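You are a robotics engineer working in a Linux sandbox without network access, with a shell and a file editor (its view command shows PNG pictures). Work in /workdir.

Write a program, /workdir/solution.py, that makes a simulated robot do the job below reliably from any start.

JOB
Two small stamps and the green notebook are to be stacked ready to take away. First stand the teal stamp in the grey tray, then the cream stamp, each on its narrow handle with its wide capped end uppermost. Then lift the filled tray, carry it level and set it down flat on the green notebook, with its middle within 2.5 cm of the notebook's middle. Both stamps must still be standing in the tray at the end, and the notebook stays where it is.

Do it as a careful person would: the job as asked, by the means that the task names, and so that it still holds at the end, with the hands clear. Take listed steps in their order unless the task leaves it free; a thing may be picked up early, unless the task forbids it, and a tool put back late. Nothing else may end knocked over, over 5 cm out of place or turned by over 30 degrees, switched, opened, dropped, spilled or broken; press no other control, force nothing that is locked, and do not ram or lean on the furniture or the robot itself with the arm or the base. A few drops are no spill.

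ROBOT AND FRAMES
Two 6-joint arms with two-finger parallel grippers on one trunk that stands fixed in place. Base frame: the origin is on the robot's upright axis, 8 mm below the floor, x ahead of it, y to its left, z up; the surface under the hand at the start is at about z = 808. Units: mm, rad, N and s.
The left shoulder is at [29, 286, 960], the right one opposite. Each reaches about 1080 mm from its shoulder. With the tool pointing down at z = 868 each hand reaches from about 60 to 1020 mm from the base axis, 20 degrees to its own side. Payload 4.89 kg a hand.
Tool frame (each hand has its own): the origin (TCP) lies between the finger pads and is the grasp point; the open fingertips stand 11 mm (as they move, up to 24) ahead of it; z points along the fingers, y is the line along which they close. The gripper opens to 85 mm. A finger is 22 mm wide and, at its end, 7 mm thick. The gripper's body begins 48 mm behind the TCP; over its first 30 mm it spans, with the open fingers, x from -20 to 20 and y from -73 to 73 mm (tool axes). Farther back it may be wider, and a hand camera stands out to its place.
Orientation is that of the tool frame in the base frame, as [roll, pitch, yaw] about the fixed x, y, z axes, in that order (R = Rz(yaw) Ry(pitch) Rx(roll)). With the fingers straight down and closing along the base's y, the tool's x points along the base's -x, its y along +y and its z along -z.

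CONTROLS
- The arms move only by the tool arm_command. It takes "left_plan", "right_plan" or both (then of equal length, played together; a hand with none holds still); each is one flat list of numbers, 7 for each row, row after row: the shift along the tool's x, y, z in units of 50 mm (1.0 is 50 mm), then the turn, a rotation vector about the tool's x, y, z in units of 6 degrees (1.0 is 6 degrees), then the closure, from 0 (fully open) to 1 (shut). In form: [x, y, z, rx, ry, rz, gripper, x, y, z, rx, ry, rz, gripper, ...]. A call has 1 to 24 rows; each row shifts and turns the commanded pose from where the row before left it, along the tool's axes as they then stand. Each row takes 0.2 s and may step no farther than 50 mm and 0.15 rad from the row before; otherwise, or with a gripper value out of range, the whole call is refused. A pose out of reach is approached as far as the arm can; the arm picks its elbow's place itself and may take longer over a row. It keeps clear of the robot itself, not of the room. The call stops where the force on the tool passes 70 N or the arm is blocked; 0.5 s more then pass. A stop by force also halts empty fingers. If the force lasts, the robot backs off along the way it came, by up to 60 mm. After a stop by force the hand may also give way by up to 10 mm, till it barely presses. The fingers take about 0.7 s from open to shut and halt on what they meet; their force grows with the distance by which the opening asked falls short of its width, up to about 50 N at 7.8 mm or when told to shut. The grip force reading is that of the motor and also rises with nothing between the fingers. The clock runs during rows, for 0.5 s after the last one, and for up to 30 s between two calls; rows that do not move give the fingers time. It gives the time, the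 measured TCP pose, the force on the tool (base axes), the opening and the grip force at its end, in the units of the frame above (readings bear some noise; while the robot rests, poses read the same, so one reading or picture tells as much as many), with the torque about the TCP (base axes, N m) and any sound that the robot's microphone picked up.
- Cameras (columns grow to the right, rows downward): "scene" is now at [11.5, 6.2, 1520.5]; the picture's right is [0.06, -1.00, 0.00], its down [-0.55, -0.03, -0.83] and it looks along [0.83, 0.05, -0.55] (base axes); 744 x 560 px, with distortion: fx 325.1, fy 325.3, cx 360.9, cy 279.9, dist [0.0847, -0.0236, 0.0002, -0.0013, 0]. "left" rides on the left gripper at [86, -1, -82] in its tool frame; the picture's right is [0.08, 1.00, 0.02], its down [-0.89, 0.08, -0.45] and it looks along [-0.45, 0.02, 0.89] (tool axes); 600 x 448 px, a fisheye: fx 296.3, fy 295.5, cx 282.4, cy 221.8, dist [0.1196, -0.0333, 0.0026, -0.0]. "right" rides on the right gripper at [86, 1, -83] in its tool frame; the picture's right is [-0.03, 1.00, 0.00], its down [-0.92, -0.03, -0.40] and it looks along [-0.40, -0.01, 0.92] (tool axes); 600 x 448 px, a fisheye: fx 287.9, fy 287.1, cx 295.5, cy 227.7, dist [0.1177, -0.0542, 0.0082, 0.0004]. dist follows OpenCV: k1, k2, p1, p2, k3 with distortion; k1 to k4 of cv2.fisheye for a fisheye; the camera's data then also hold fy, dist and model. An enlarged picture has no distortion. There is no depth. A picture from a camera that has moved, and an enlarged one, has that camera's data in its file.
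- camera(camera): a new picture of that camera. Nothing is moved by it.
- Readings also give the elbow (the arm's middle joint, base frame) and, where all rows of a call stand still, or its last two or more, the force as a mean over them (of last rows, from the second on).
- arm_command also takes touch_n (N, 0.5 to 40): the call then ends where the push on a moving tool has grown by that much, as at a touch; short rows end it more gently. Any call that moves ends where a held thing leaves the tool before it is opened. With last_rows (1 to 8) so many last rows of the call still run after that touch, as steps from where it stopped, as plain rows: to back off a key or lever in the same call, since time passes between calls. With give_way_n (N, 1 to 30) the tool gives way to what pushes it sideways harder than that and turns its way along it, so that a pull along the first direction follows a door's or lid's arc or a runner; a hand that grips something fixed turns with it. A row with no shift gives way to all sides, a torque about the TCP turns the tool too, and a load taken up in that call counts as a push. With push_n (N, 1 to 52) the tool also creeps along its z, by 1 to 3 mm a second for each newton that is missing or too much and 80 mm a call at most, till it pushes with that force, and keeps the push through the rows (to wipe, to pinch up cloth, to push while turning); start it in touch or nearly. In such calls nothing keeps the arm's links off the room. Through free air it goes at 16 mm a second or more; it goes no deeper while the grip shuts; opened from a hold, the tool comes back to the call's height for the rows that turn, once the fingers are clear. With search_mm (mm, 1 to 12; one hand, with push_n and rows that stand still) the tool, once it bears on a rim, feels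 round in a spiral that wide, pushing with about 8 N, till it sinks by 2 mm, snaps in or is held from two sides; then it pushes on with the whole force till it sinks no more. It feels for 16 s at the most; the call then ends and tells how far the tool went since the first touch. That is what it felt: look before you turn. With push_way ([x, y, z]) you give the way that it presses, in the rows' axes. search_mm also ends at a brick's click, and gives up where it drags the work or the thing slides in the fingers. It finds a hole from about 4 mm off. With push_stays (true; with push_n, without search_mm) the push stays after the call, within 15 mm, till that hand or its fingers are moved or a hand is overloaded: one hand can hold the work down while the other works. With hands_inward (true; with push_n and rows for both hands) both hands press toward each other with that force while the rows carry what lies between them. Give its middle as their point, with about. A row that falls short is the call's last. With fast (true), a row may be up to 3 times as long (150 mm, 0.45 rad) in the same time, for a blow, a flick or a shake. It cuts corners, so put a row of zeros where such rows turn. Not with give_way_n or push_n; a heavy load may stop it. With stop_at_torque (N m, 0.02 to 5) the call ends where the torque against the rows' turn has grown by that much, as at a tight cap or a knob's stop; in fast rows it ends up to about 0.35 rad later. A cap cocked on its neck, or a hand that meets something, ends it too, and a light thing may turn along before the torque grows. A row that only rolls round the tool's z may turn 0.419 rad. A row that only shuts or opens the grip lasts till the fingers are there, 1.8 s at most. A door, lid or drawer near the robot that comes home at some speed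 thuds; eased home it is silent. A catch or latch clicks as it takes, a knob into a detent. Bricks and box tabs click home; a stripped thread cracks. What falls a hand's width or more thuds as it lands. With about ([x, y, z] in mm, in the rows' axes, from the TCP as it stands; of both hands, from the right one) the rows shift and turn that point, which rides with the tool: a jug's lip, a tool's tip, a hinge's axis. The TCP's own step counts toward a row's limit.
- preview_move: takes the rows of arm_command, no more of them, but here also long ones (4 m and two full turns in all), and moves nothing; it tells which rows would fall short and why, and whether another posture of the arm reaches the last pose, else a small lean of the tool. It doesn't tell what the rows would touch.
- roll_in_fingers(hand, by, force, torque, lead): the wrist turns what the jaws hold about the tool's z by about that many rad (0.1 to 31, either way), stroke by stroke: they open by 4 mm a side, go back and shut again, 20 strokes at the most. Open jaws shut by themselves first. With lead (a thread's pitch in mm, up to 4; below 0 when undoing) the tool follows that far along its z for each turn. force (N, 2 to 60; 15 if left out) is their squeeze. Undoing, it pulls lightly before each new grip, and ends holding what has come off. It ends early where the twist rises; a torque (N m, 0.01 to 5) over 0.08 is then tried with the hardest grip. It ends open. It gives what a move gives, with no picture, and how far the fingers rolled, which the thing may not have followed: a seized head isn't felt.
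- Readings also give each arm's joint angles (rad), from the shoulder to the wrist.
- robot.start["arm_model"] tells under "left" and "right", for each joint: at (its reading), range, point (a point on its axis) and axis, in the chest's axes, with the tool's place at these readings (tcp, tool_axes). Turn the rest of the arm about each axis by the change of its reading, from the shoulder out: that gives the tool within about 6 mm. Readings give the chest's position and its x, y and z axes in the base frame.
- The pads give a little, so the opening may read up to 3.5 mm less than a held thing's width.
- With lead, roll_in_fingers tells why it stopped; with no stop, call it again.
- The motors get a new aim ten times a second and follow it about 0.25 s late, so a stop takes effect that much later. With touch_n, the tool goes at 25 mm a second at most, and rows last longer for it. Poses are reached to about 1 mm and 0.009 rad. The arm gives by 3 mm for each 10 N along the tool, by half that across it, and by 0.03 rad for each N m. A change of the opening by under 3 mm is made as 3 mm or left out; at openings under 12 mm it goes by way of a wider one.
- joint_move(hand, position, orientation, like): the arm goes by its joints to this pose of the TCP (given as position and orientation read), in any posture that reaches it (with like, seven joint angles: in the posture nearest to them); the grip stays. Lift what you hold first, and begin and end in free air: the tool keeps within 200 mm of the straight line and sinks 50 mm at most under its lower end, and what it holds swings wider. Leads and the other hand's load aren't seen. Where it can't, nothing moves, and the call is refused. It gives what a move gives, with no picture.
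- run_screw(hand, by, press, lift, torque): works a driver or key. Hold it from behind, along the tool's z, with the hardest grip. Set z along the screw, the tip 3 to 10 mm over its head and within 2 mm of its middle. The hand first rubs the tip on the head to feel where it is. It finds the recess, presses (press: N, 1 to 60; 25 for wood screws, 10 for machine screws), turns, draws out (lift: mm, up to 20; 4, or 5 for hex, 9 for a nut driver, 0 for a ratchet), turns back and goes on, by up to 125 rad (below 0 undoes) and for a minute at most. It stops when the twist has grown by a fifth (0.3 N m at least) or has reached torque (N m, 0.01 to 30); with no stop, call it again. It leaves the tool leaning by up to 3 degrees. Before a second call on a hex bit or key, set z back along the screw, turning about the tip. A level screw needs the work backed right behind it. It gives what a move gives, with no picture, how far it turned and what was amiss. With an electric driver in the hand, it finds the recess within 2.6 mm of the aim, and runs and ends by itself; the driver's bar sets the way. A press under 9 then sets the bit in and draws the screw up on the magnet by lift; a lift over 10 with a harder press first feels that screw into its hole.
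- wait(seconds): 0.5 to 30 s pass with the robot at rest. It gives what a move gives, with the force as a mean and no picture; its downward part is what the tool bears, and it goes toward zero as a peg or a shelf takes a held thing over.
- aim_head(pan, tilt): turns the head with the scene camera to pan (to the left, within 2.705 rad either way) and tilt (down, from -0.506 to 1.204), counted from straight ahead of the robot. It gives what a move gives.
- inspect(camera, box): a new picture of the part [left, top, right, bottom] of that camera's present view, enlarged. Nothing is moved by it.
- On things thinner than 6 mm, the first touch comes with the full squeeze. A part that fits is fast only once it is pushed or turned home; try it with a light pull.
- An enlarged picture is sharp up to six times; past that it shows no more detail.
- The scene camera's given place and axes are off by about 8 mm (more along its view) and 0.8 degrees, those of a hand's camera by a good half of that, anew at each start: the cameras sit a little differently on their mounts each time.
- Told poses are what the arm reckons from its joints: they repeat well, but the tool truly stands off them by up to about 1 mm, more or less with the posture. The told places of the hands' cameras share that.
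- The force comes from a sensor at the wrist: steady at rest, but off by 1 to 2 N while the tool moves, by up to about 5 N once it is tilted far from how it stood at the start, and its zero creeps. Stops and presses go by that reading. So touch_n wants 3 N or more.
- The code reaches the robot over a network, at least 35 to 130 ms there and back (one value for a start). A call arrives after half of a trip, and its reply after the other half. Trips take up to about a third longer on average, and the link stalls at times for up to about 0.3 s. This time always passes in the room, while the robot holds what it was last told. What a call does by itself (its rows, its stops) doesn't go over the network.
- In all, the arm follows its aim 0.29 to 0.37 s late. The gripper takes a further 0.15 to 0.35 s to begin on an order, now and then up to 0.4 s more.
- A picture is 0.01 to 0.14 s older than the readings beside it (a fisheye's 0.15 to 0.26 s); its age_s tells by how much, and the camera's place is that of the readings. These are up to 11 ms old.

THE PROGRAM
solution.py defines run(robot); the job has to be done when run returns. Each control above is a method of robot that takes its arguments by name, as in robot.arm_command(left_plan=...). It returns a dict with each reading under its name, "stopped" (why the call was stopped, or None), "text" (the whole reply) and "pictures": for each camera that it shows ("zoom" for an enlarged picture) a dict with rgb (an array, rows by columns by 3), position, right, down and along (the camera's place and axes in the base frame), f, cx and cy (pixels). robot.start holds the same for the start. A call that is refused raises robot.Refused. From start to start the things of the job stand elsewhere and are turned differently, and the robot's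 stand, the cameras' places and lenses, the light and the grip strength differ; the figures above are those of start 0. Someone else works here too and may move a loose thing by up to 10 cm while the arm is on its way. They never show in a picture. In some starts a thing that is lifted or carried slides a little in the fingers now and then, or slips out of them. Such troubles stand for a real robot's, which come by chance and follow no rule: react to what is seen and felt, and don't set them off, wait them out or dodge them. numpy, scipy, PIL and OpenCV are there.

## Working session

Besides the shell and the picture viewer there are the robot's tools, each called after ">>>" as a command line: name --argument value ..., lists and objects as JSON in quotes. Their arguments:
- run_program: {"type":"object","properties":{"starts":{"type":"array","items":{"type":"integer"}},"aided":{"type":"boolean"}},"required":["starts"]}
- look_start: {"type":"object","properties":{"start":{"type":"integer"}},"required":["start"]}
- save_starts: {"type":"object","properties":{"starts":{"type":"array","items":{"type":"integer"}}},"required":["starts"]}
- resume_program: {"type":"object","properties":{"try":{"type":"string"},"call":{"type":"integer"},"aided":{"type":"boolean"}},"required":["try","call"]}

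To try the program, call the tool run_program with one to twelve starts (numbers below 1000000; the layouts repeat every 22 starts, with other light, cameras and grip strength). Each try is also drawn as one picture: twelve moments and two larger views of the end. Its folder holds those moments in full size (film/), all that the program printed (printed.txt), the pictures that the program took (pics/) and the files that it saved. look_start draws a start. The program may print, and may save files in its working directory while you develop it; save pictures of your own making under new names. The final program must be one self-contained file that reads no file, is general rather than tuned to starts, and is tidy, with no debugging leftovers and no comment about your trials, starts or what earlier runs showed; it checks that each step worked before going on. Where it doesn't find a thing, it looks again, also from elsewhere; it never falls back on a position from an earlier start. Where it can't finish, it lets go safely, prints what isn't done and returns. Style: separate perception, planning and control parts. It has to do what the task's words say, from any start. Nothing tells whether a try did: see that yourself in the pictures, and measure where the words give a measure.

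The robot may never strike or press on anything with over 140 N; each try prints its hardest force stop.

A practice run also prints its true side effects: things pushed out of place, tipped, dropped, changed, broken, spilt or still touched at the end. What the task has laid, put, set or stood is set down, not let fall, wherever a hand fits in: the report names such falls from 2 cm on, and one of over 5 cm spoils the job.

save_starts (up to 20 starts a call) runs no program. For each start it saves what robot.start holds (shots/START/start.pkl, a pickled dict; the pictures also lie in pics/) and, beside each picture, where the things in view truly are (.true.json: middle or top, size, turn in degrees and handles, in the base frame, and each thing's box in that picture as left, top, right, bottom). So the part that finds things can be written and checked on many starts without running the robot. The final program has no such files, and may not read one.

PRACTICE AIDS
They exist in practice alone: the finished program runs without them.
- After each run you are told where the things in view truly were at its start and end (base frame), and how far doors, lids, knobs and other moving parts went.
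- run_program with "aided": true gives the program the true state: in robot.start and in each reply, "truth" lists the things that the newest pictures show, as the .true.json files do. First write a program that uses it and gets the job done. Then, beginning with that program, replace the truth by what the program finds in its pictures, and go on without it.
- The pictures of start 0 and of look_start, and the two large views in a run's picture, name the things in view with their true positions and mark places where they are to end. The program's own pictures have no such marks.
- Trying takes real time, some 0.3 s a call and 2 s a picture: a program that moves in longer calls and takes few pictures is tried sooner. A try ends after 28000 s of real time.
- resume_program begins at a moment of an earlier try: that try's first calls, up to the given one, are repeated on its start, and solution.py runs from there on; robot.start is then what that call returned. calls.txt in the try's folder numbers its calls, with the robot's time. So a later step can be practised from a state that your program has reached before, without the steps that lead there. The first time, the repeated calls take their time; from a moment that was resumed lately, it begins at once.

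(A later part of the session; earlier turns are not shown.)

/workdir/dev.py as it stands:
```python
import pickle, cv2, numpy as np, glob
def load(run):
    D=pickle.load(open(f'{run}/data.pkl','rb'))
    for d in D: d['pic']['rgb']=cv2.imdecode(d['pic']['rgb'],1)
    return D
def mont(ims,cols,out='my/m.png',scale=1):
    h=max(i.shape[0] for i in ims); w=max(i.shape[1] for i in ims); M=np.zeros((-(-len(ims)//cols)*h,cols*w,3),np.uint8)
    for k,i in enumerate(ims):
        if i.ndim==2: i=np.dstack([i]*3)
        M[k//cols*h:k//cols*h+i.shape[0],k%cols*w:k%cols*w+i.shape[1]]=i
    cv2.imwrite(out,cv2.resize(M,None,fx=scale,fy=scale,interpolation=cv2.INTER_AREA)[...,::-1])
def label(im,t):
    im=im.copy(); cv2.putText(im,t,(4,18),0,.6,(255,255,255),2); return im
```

View /workdir/my/ends_018_019.png

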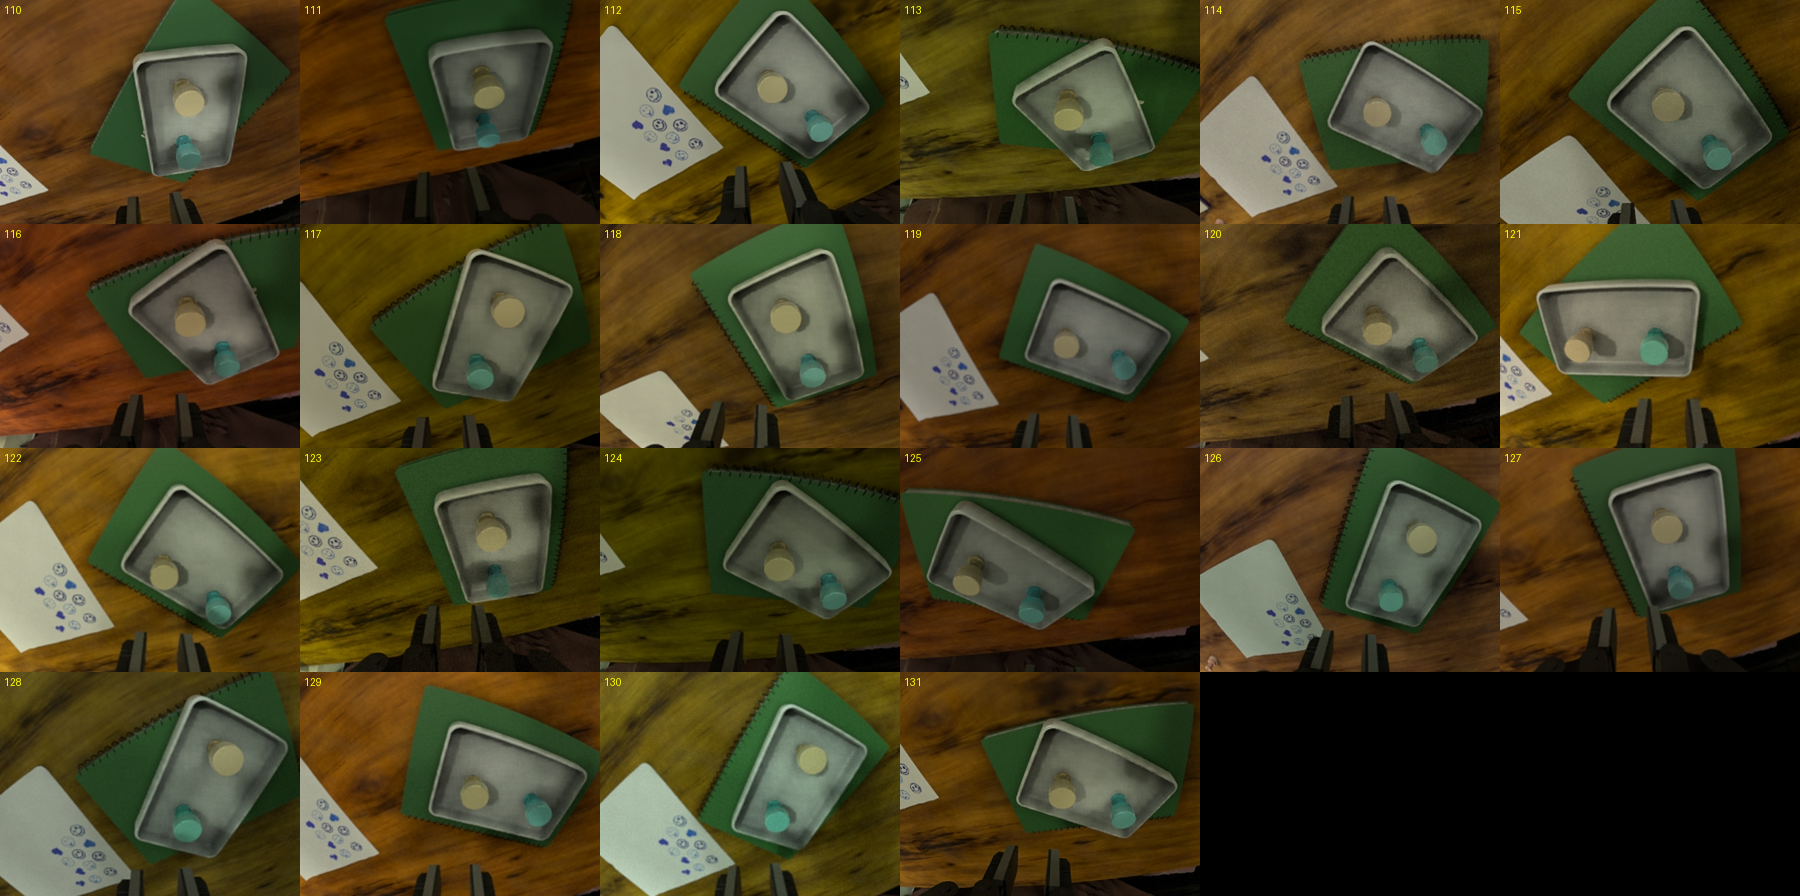

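>>> run_program --starts '[1003,2417,5861,9340,17725,40412,77777,123456,250001,480913,731208,999331]'

```text
start 1003: the program ran to its end; ended at 144 s after 81 calls; force stops 0; side effects: none; picture: runs/020_start1003/film.png
truly, at the start (base frame, mm): teal stamp middle [601.0, -58.0, 817.0], turned -84.0 degrees; grey stamp tray top [641.0, 170.0, 805.0], turned -99.0 degrees; cream stamp middle [611.0, -156.0, 817.0], turned -72.0 degrees; grey stamp tray middle [641.0, 170.0, 812.0], turned -99.0 degrees; green notebook middle [941.0, 21.0, 807.0], turned -101.0 degrees; cream stamp cap middle [611.0, -156.0, 831.0], turned -72.0 degrees; teal stamp cap middle [601.0, -58.0, 831.0], turned -84.0 degrees; stamped sheet middle [812.0, -236.0, 801.0], its own corners [[720.0, -124.0, 803.0], [703.0, -336.0, 801.0], [908.0, -349.0, 804.0], [919.0, -135.0, 801.0]], 100% lying open; violet ink pad lid middle [769.0, -401.0, 813.0], turned to -0.0 degrees (shut 0.0, open 178.0); violet ink pad middle [769.0, -402.0, 806.0], turned -77.0 degrees
truly, at the end (base frame, mm): teal stamp middle [975.0, 4.0, 834.0], turned -64.0 degrees; grey stamp tray top [941.0, 19.0, 818.0], turned -101.0 degrees; cream stamp middle [904.0, 18.0, 834.0], turned -47.0 degrees; grey stamp tray middle [941.0, 19.0, 825.0], turned -101.0 degrees; green notebook middle [941.0, 21.0, 807.0], turned -101.0 degrees
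truly, parts that move: violet ink pad lid turns from 0 (shut) to 178 (open) degrees: -0 at the start, -0 to -0 on the way, -0 at the end; red ink pad lid turns from 0 (shut) to 178 (open) degrees: -0 at the start, -0 to -0 on the way, -0 at the end

start 2417: the program ran to its end; ended at 150 s after 79 calls; force stops 0; side effects: none; picture: runs/020_start2417/film.png
truly, at the start (base frame, mm): teal stamp middle [626.0, -56.0, 823.0], turned -84.0 degrees; grey stamp tray top [594.0, 238.0, 811.0], turned -74.0 degrees; cream stamp middle [634.0, -158.0, 823.0], turned -92.0 degrees; grey stamp tray middle [594.0, 238.0, 818.0], turned -74.0 degrees; green notebook middle [897.0, 95.0, 813.0], turned 140.0 degrees; cream stamp cap middle [634.0, -158.0, 837.0], turned -92.0 degrees; teal stamp cap middle [626.0, -56.0, 837.0], turned -84.0 degrees; blank white sheet middle [797.0, 452.0, 807.0], its own corners [[714.0, 550.0, 809.0], [733.0, 341.0, 810.0], [881.0, 354.0, 807.0], [862.0, 563.0, 807.0]], 100% lying open; stamped sheet middle [841.0, -220.0, 807.0], its own corners [[741.0, -116.0, 809.0], [740.0, -328.0, 807.0], [945.0, -326.0, 810.0], [941.0, -112.0, 807.0]], 100% lying open; red ink pad lid middle [939.0, 423.0, 819.0], turned to -0.0 degrees (shut 0.0, open 178.0); red ink pad middle [939.0, 422.0, 812.0], turned -82.0 degrees
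truly, at the end (base frame, mm): teal stamp middle [924.0, 123.0, 840.0], turned -4.0 degrees; grey stamp tray top [896.0, 100.0, 824.0], turned -39.0 degrees; cream stamp middle [879.0, 67.0, 840.0], turned -5.0 degrees; grey stamp tray middle [896.0, 100.0, 831.0], turned -39.0 degrees; green notebook middle [897.0, 95.0, 813.0], turned 140.0 degrees
truly, parts that move: red ink pad lid turns from 0 (shut) to 178 (open) degrees: -0 at the start, -0 to -0 on the way, -0 at the end; violet ink pad lid turns from 0 (shut) to 178 (open) degrees: -0 at the start, -0 to -0 on the way, -0 at the end

start 5861: the program ran to its end; ended at 147 s after 82 calls; force stops 0; side effects: none; picture: runs/020_start5861/film.png
truly, at the start (base frame, mm): teal stamp middle [630.0, -65.0, 817.0], turned -96.0 degrees; grey stamp tray top [636.0, 289.0, 805.0], turned -89.0 degrees; cream stamp middle [638.0, -165.0, 817.0], turned -96.0 degrees; grey stamp tray middle [636.0, 289.0, 812.0], turned -89.0 degrees; green notebook middle [885.0, 22.0, 808.0], turned 135.0 degrees; cream stamp cap middle [638.0, -165.0, 831.0], turned -96.0 degrees; teal stamp cap middle [630.0, -65.0, 831.0], turned -96.0 degrees; stamped sheet middle [832.0, -256.0, 801.0], its own corners [[743.0, -142.0, 803.0], [721.0, -354.0, 801.0], [925.0, -373.0, 805.0], [942.0, -159.0, 801.0]], 100% lying open; blank white sheet middle [858.0, 417.0, 801.0], its own corners [[786.0, 523.0, 804.0], [783.0, 313.0, 805.0], [931.0, 311.0, 801.0], [933.0, 521.0, 801.0]], 100% lying open; violet ink pad lid middle [837.0, -422.0, 813.0], turned to -0.0 degrees (shut 0.0, open 178.0); violet ink pad middle [837.0, -423.0, 806.0], turned -107.0 degrees
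truly, at the end (base frame, mm): teal stamp middle [915.0, 44.0, 834.0], turned -21.0 degrees; grey stamp tray top [884.0, 24.0, 818.0], turned -45.0 degrees; cream stamp middle [864.0, -6.0, 834.0], turned -16.0 degrees; grey stamp tray middle [884.0, 24.0, 825.0], turned -45.0 degrees; green notebook middle [885.0, 22.0, 808.0], turned 135.0 degrees
truly, parts that move: violet ink pad lid turns from 0 (shut) to 178 (open) degrees: -0 at the start, -0 to -0 on the way, -0 at the end; red ink pad lid turns from 0 (shut) to 178 (open) degrees: -0 at the start, -0 to -0 on the way, -0 at the end

start 9340: the program ran to its end; ended at 287 s after 155 calls; force stops 0; side effects: none; picture: runs/020_start9340/film.png
truly, at the start (base frame, mm): teal stamp middle [609.0, -46.0, 815.0], turned -77.0 degrees; grey stamp tray top [600.0, 116.0, 803.0], turned -102.0 degrees; cream stamp middle [609.0, -155.0, 815.0], turned -98.0 degrees; grey stamp tray middle [600.0, 116.0, 810.0], turned -102.0 degrees; green notebook middle [870.0, 34.0, 806.0], turned 122.0 degrees; cream stamp cap middle [609.0, -155.0, 829.0], turned -98.0 degrees; violet ink pad lid middle [763.0, -418.0, 811.0], turned to -0.0 degrees (shut 0.0, open 178.0); violet ink pad middle [764.0, -419.0, 805.0], turned -101.0 degrees; teal stamp cap middle [609.0, -46.0, 829.0], turned -77.0 degrees; stamped sheet middle [825.0, -213.0, 800.0], its own corners [[729.0, -106.0, 802.0], [721.0, -318.0, 800.0], [926.0, -323.0, 803.0], [928.0, -108.0, 800.0]], 100% lying open; pink stamp middle [910.0, -451.0, 819.0], turned -48.0 degrees; pink stamp cap middle [910.0, -451.0, 805.0], turned -48.0 degrees
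truly, at the end (base frame, mm): teal stamp middle [910.0, 46.0, 832.0], turned -13.0 degrees; grey stamp tray top [868.0, 38.0, 816.0], turned -57.0 degrees; cream stamp middle [838.0, 11.0, 832.0], turned 157.0 degrees; grey stamp tray middle [868.0, 38.0, 823.0], turned -57.0 degrees; green notebook middle [870.0, 34.0, 806.0], turned 122.0 degrees
truly, parts that move: violet ink pad lid turns from 0 (shut) to 178 (open) degrees: -0 at the start, -0 to -0 on the way, -0 at the end; red ink pad lid turns from 0 (shut) to 178 (open) degrees: -0 at the start, -0 to -0 on the way, -0 at the end
Trying again to set the filled tray on the notebook: it slipped out of the fingers.
Trying again to stand the cream stamp in the tray: the cream stamp was no longer in its place.

start 17725: the program ran to its end; ended at 170 s after 97 calls; force stops 0; side effects: none; picture: runs/020_start17725/film.png
truly, at the start (base frame, mm): teal stamp middle [598.0, -90.0, 812.0], turned -99.0 degrees; grey stamp tray top [703.0, 52.0, 800.0], turned -107.0 degrees; cream stamp middle [590.0, -190.0, 812.0], turned -76.0 degrees; grey stamp tray middle [703.0, 52.0, 807.0], turned -107.0 degrees; green notebook middle [1005.0, -14.0, 802.0], turned 146.0 degrees; stamped sheet middle [798.0, -292.0, 796.0], its own corners [[710.0, -177.0, 798.0], [686.0, -389.0, 796.0], [890.0, -409.0, 799.0], [909.0, -195.0, 796.0]], 100% lying open; cream stamp cap middle [590.0, -190.0, 826.0], turned -76.0 degrees; violet ink pad lid middle [758.0, -527.0, 808.0], turned to -0.0 degrees (shut 0.0, open 178.0); violet ink pad middle [758.0, -528.0, 801.0], turned -133.0 degrees; teal stamp cap middle [598.0, -90.0, 826.0], turned -99.0 degrees; pink stamp middle [852.0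, -550.0, 815.0], turned -21.0 degrees; pink stamp cap middle [852.0, -550.0, 801.0], turned -21.0 degrees
truly, at the end (base frame, mm): teal stamp middle [1038.0, -31.0, 829.0], turned -82.0 degrees; grey stamp tray top [1004.0, -13.0, 813.0], turned -106.0 degrees; cream stamp middle [967.0, -10.0, 829.0], turned -53.0 degrees; grey stamp tray middle [1004.0, -13.0, 820.0], turned -106.0 degrees; green notebook middle [1005.0, -14.0, 802.0], turned 146.0 degrees
truly, parts that move: violet ink pad lid turns from 0 (shut) to 178 (open) degrees: -0 at the start, -0 to -0 on the way, -0 at the end; red ink pad lid turns from 0 (shut) to 178 (open) degrees: -0 at the start, -0 to -0 on the way, -0 at the end
Trying again to set the filled tray on the notebook: the tray was no longer in its place.

start 40412: the program ran to its end; ended at 143 s after 79 calls; force stops 0; side effects: none; picture: runs/020_start40412/film.png
truly, at the start (base frame, mm): teal stamp middle [604.0, -49.0, 823.0], turned -80.0 degrees; grey stamp tray top [514.0, 107.0, 811.0], turned -98.0 degrees; cream stamp middle [624.0, -155.0, 823.0], turned -105.0 degrees; grey stamp tray middle [514.0, 107.0, 818.0], turned -98.0 degrees; green notebook middle [839.0, 6.0, 814.0], turned 28.0 degrees; cream stamp cap middle [624.0, -155.0, 837.0], turned -105.0 degrees; violet ink pad lid middle [733.0, -418.0, 819.0], turned to -0.0 degrees (shut 0.0, open 178.0); violet ink pad middle [733.0, -419.0, 812.0], turned -108.0 degrees; teal stamp cap middle [604.0, -49.0, 837.0], turned -80.0 degrees; stamped sheet middle [824.0, -236.0, 808.0], its own corners [[728.0, -128.0, 810.0], [718.0, -340.0, 808.0], [923.0, -347.0, 811.0], [928.0, -132.0, 808.0]], 100% lying open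; pink stamp middle [891.0, -485.0, 826.0], turned -51.0 degrees; pink stamp cap middle [891.0, -485.0, 813.0], turned -51.0 degrees; blank white sheet middle [809.0, 437.0, 808.0], its own corners [[730.0, 538.0, 810.0], [740.0, 329.0, 811.0], [888.0, 336.0, 808.0], [878.0, 545.0, 808.0]], 100% lying open
truly, at the end (base frame, mm): teal stamp middle [856.0, -29.0, 840.0], turned -103.0 degrees; grey stamp tray top [842.0, 6.0, 824.0], turned -143.0 degrees; cream stamp middle [814.0, 30.0, 840.0], turned -122.0 degrees; grey stamp tray middle [842.0, 6.0, 831.0], turned -143.0 degrees; green notebook middle [839.0, 6.0, 814.0], turned 28.0 degrees
truly, parts that move: violet ink pad lid turns from 0 (shut) to 178 (open) degrees: -0 at the start, -0 to -0 on the way, -0 at the end; red ink pad lid turns from 0 (shut) to 178 (open) degrees: -0 at the start, -0 to -0 on the way, -0 at the end

start 77777: the program ran to its end; ended at 140 s after 78 calls; force stops 0; side effects: none; picture: runs/020_start77777/film.png
truly, at the start (base frame, mm): teal stamp middle [689.0, 6.0, 814.0], turned -102.0 degrees; grey stamp tray top [725.0, 222.0, 802.0], turned -80.0 degrees; cream stamp middle [689.0, -97.0, 814.0], turned -94.0 degrees; grey stamp tray middle [725.0, 222.0, 809.0], turned -80.0 degrees; green notebook middle [937.0, 108.0, 804.0], turned 10.0 degrees; cream stamp cap middle [689.0, -97.0, 828.0], turned -94.0 degrees; teal stamp cap middle [689.0, 6.0, 828.0], turned -102.0 degrees; blank white sheet middle [817.0, 514.0, 798.0], its own corners [[727.0, 605.0, 801.0], [762.0, 398.0, 801.0], [908.0, 423.0, 798.0], [872.0, 630.0, 798.0]], 100% lying open; violet ink pad lid middle [848.0, -360.0, 810.0], turned to -0.0 degrees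 (shut 0.0, open 178.0); violet ink pad middle [849.0, -361.0, 803.0], turned -75.0 degrees; stamped sheet middle [913.0, -153.0, 798.0], its own corners [[805.0, -57.0, 800.0], [821.0, -269.0, 798.0], [1025.0, -251.0, 801.0], [1003.0, -37.0, 798.0]], 100% lying open
truly, at the end (base frame, mm): teal stamp middle [965.0, 82.0, 831.0], turned -114.0 degrees; grey stamp tray top [941.0, 109.0, 815.0], turned -126.0 degrees; cream stamp middle [906.0, 124.0, 831.0], turned -99.0 degrees; grey stamp tray middle [941.0, 109.0, 822.0], turned -126.0 degrees; green notebook middle [937.0, 108.0, 804.0], turned 10.0 degrees
truly, parts that move: violet ink pad lid turns from 0 (shut) to 178 (open) degrees: -0 at the start, -0 to -0 on the way, -0 at the end; red ink pad lid turns from 0 (shut) to 178 (open) degrees: -0 at the start, -0 to -0 on the way, -0 at the end

start 123456: the program ran to its end; ended at 144 s after 80 calls; force stops 0; side effects: none; picture: runs/020_start123456/film.png
truly, at the start (base frame, mm): teal stamp middle [649.0, -22.0, 807.0], turned -84.0 degrees; grey stamp tray top [758.0, 223.0, 795.0], turned -92.0 degrees; cream stamp middle [660.0, -133.0, 807.0], turned -91.0 degrees; grey stamp tray middle [758.0, 223.0, 802.0], turned -92.0 degrees; green notebook middle [1005.0, 154.0, 797.0], turned -19.0 degrees; cream stamp cap middle [660.0, -133.0, 821.0], turned -91.0 degrees; teal stamp cap middle [649.0, -22.0, 821.0], turned -84.0 degrees; stamped sheet middle [883.0, -187.0, 791.0], its own corners [[783.0, -83.0, 793.0], [783.0, -296.0, 791.0], [988.0, -293.0, 794.0], [982.0, -78.0, 791.0]], 100% lying open; violet ink pad lid middle [885.0, -383.0, 803.0], turned to -0.0 degrees (shut 0.0, open 178.0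); violet ink pad middle [884.0, -384.0, 796.0], turned -139.0 degrees; blank white sheet middle [837.0, 485.0, 791.0], its own corners [[753.0, 582.0, 793.0], [773.0, 373.0, 794.0], [920.0, 387.0, 791.0], [900.0, 596.0, 791.0]], 100% lying open; pink stamp middle [959.0, -428.0, 810.0], turned -35.0 degrees; pink stamp cap middle [959.0, -428.0, 796.0], turned -35.0 degrees
truly, at the end (base frame, mm): teal stamp middle [1040.0, 168.0, 824.0], turned -15.0 degrees; grey stamp tray top [1008.0, 152.0, 808.0], turned -47.0 degrees; cream stamp middle [987.0, 121.0, 824.0], turned -14.0 degrees; grey stamp tray middle [1008.0, 152.0, 815.0], turned -47.0 degrees; green notebook middle [1005.0, 154.0, 797.0], turned -19.0 degrees
truly, parts that move: violet ink pad lid turns from 0 (shut) to 178 (open) degrees: -0 at the start, -0 to -0 on the way, -0 at the end; red ink pad lid turns from 0 (shut) to 178 (open) degrees: -0 at the start, -0 to -0 on the way, -0 at the end

start 250001: the program ran to its end; ended at 139 s after 79 calls; force stops 0; side effects: none; picture: runs/020_start250001/film.png
truly, at the start (base frame, mm): teal stamp middle [598.0, -90.0, 812.0], turned -99.0 degrees; grey stamp tray top [703.0, 52.0, 800.0], turned -107.0 degrees; cream stamp middle [590.0, -190.0, 812.0], turned -76.0 degrees; grey stamp tray middle [703.0, 52.0, 807.0], turned -107.0 degrees; green notebook middle [1005.0, -14.0, 802.0], turned 146.0 degrees; cream stamp cap middle [590.0, -190.0, 826.0], turned -76.0 degrees; teal stamp cap middle [598.0, -90.0, 826.0], turned -99.0 degrees; stamped sheet middle [798.0, -292.0, 796.0], its own corners [[710.0, -177.0, 798.0], [686.0, -389.0, 796.0], [890.0, -409.0, 799.0], [909.0, -195.0, 796.0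]], 100% lying open; violet ink pad lid middle [758.0, -527.0, 808.0], turned to -0.0 degrees (shut 0.0, open 178.0); violet ink pad middle [758.0, -528.0, 801.0], turned -133.0 degrees; blank white sheet middle [829.0, 381.0, 796.0], its own corners [[757.0, 487.0, 798.0], [753.0, 277.0, 799.0], [901.0, 274.0, 796.0], [905.0, 484.0, 796.0]], 100% lying open
truly, at the end (base frame, mm): teal stamp middle [1038.0, -30.0, 829.0], turned -82.0 degrees; grey stamp tray top [1005.0, -12.0, 813.0], turned -107.0 degrees; cream stamp middle [968.0, -10.0, 829.0], turned -53.0 degrees; grey stamp tray middle [1005.0, -12.0, 820.0], turned -107.0 degrees; green notebook middle [1005.0, -14.0, 802.0], turned 146.0 degrees
truly, parts that move: violet ink pad lid turns from 0 (shut) to 178 (open) degrees: -0 at the start, -0 to -0 on the way, -0 at the end; red ink pad lid turns from 0 (shut) to 178 (open) degrees: -0 at the start, -0 to -0 on the way, -0 at the end

start 480913: the program ran to its end; ended at 137 s after 80 calls; force stops 0; side effects: none; picture: runs/020_start480913/film.png
truly, at the start (base frame, mm): teal stamp middle [598.0, -90.0, 812.0], turned -99.0 degrees; grey stamp tray top [703.0, 52.0, 800.0], turned -107.0 degrees; cream stamp middle [590.0, -190.0, 812.0], turned -76.0 degrees; grey stamp tray middle [703.0, 52.0, 807.0], turned -107.0 degrees; green notebook middle [1005.0, -14.0, 802.0], turned 146.0 degrees; teal stamp cap middle [598.0, -90.0, 826.0], turned -99.0 degrees; cream stamp cap middle [590.0, -190.0, 826.0], turned -76.0 degrees; stamped sheet middle [798.0, -292.0, 796.0], its own corners [[710.0, -177.0, 798.0], [686.0, -389.0, 796.0], [890.0, -409.0, 799.0], [909.0, -195.0, 796.0]], 100% lying open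; violet ink pad lid middle [758.0, -527.0, 808.0], turned to -0.0 degrees (shut 0.0, open 178.0); violet ink pad middle [758.0, -528.0, 801.0], turned -133.0 degrees; blank white sheet middle [829.0, 381.0, 796.0], its own corners [[757.0, 487.0, 798.0], [753.0, 277.0, 799.0], [901.0, 274.0, 796.0], [905.0, 484.0, 796.0]], 100% lying open
truly, at the end (base frame, mm): teal stamp middle [1036.0, -31.0, 829.0], turned -82.0 degrees; grey stamp tray top [1003.0, -13.0, 813.0], turned -106.0 degrees; cream stamp middle [968.0, -10.0, 829.0], turned -53.0 degrees; grey stamp tray middle [1003.0, -13.0, 820.0], turned -106.0 degrees; green notebook middle [1005.0, -14.0, 802.0], turned 146.0 degrees
truly, parts that move: violet ink pad lid turns from 0 (shut) to 178 (open) degrees: -0 at the start, -0 to -0 on the way, -0 at the end; red ink pad lid turns from 0 (shut) to 178 (open) degrees: -0 at the start, -0 to -0 on the way, -0 at the end

start 731208: the program ran to its end; ended at 145 s after 80 calls; force stops 0; side effects: none; picture: runs/020_start731208/film.png
truly, at the start (base frame, mm): teal stamp middle [678.0, -72.0, 817.0], turned -95.0 degrees; grey stamp tray top [824.0, 228.0, 805.0], turned -103.0 degrees; cream stamp middle [681.0, -166.0, 817.0], turned -89.0 degrees; grey stamp tray middle [824.0, 228.0, 812.0], turned -103.0 degrees; green notebook middle [865.0, 6.0, 807.0], turned 50.0 degrees; cream stamp cap middle [681.0, -166.0, 831.0], turned -89.0 degrees; teal stamp cap middle [678.0, -72.0, 831.0], turned -95.0 degrees; violet ink pad lid middle [772.0, -413.0, 813.0], turned to -0.0 degrees (shut 0.0, open 178.0); violet ink pad middle [773.0, -414.0, 806.0], turned -73.0 degrees; stamped sheet middle [881.0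, -245.0, 801.0], its own corners [[790.0, -132.0, 803.0], [772.0, -344.0, 801.0], [976.0, -360.0, 804.0], [989.0, -145.0, 801.0]], 100% lying open
truly, at the end (base frame, mm): teal stamp middle [889.0, -21.0, 834.0], turned -106.0 degrees; grey stamp tray top [867.0, 7.0, 818.0], turned -130.0 degrees; cream stamp middle [835.0, 23.0, 834.0], turned -95.0 degrees; grey stamp tray middle [867.0, 7.0, 825.0], turned -130.0 degrees; green notebook middle [865.0, 6.0, 807.0], turned 50.0 degrees
truly, parts that move: violet ink pad lid turns from 0 (shut) to 178 (open) degrees: -0 at the start, -0 to -0 on the way, -0 at the end; red ink pad lid turns from 0 (shut) to 178 (open) degrees: -0 at the start, -0 to -0 on the way, -0 at the end

start 999331: the program ran to its end; ended at 145 s after 79 calls; force stops 0; side effects: none; picture: runs/020_start999331/film.png
truly, at the start (base frame, mm): teal stamp middle [666.0, -43.0, 817.0], turned -83.0 degrees; grey stamp tray top [731.0, 171.0, 805.0], turned -70.0 degrees; cream stamp middle [683.0, -154.0, 817.0], turned -94.0 degrees; grey stamp tray middle [731.0, 171.0, 812.0], turned -70.0 degrees; green notebook middle [1050.0, 72.0, 807.0], turned -21.0 degrees; cream stamp cap middle [683.0, -154.0, 831.0], turned -94.0 degrees; teal stamp cap middle [666.0, -43.0, 831.0], turned -83.0 degrees; stamped sheet middle [886.0, -214.0, 801.0], its own corners [[787.0, -109.0, 803.0], [785.0, -321.0, 801.0], [990.0, -321.0, 804.0], [987.0, -106.0, 801.0]], 100% lying open; blank white sheet middle [848.0, 459.0, 801.0], its own corners [[765.0, 557.0, 804.0], [783.0, 348.0, 804.0], [930.0, 360.0, 801.0], [913.0, 570.0, 801.0]], 100% lying open
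truly, at the end (base frame, mm): teal stamp middle [1089.0, 75.0, 834.0], turned -36.0 degrees; grey stamp tray top [1054.0, 71.0, 818.0], turned -70.0 degrees; cream stamp middle [1023.0, 51.0, 834.0], turned -41.0 degrees; grey stamp tray middle [1054.0, 71.0, 825.0], turned -70.0 degrees; green notebook middle [1050.0, 72.0, 807.0], turned -21.0 degrees
truly, parts that move: violet ink pad lid turns from 0 (shut) to 178 (open) degrees: -0 at the start, -0 to -0 on the way, -0 at the end; red ink pad lid turns from 0 (shut) to 178 (open) degrees: -0 at the start, -0 to -0 on the way, -0 at the end
```

```bash
cd /workdir && python - <<'EOF'
import glob,json,numpy as np,os
from PIL import Image,ImageDraw
for d,sl in (('020_start17725',slice(-24,None)),('020_start9340',slice(25,55))):
    ps=sorted(glob.glob(f'runs/{d}/pics/*left.png'))[sl]
    W,H=300,224
    M=Image.new('RGB',(W*6,H*((len(ps)+5)//6)))
    for i,p in enumerate(ps):
        im=Image.open(p).resize((W,H))
        j=json.load(open(p[:-3]+'json'))
        ImageDraw.Draw(im).text((30,4),os.path.basename(p)[:3]+' '+str(np.round(j['position']).astype(int)),fill='yellow')
        M.paste(im,((i%6)*W,(i//6)*H))
    M.save(f'my/seq_{d}.png')
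EOF
cat replay.py
```

```text
from dev import *
import sys,time
exec(open('final.py').read())
TN={'teal':'teal stamp','cream':'cream stamp','tray':'grey stamp tray','notebook':'green notebook'}
HZ={'teal':16,'cream':16,'tray':11,'notebook':6.5}
def raw(d):
    r=d['reading']; c=d['cam']; tool=Pose(np.array(r[c+'_position']),Rotation.from_euler('xyz',r[c+'_orientation']).as_matrix())
    return View(d['pic']).behind([tool.point(box_points(b,12.)) for b in finger_boxes(r[c+'_grip_width'])],12)
class Run:
    def __init__(s,run):
        s.D=D=load(run); c=[d['cal'] for d in D if d.get('cal')][0]; s.m=Pose(*c[:2]); s.z=c[2]
        s.pal=Palette(raw(D[0]),level_grid(np.array([750,100,800.]),(250,400),8))
    def v(s,i): return s.pal.paint(raw(s.D[i])).remounted(s.m)
    def true(s,i,n):
        t=s.D[i]['truth'][TN[n]]; return Pose(np.array(t['centre'])-HZ[n]*UP,turn(np.radians(t['yaw']+90)*UP))
    def show(s,i,n,pose=None,key='likeness'):
        v=s.v(i); im=s.D[i]['pic']['rgb'].copy(); l=np.uint8(np.dstack([getattr(v,key)[n],getattr(v,key)[n],v.hidden*.6])*255)
        if n!='wood':
          for q in v.project(outline(SHAPES[n],pose or s.true(i,n),v.eye.p,100)[0]):
            for I in (im,l): cv2.circle(I,tuple(int(round(x)) for x in q),1,(255,0,255),-1)
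        return [label(im,f"{i} {s.D[i]['tag']}"),l]
def rep(n,s,T):
    if s is None: return f'{n[:4]} NONE'
    t=T[TN[n]]; e=s.pose.point([0,0,HZ[n]])-t['centre']
    return f"{n[:4]} {e[0]:.0f},{e[1]:.0f},{e[2]:.0f} L{np.degrees(s.pose.lean):.0f}/{t['tilt']} s{s.score:.2f}"
```

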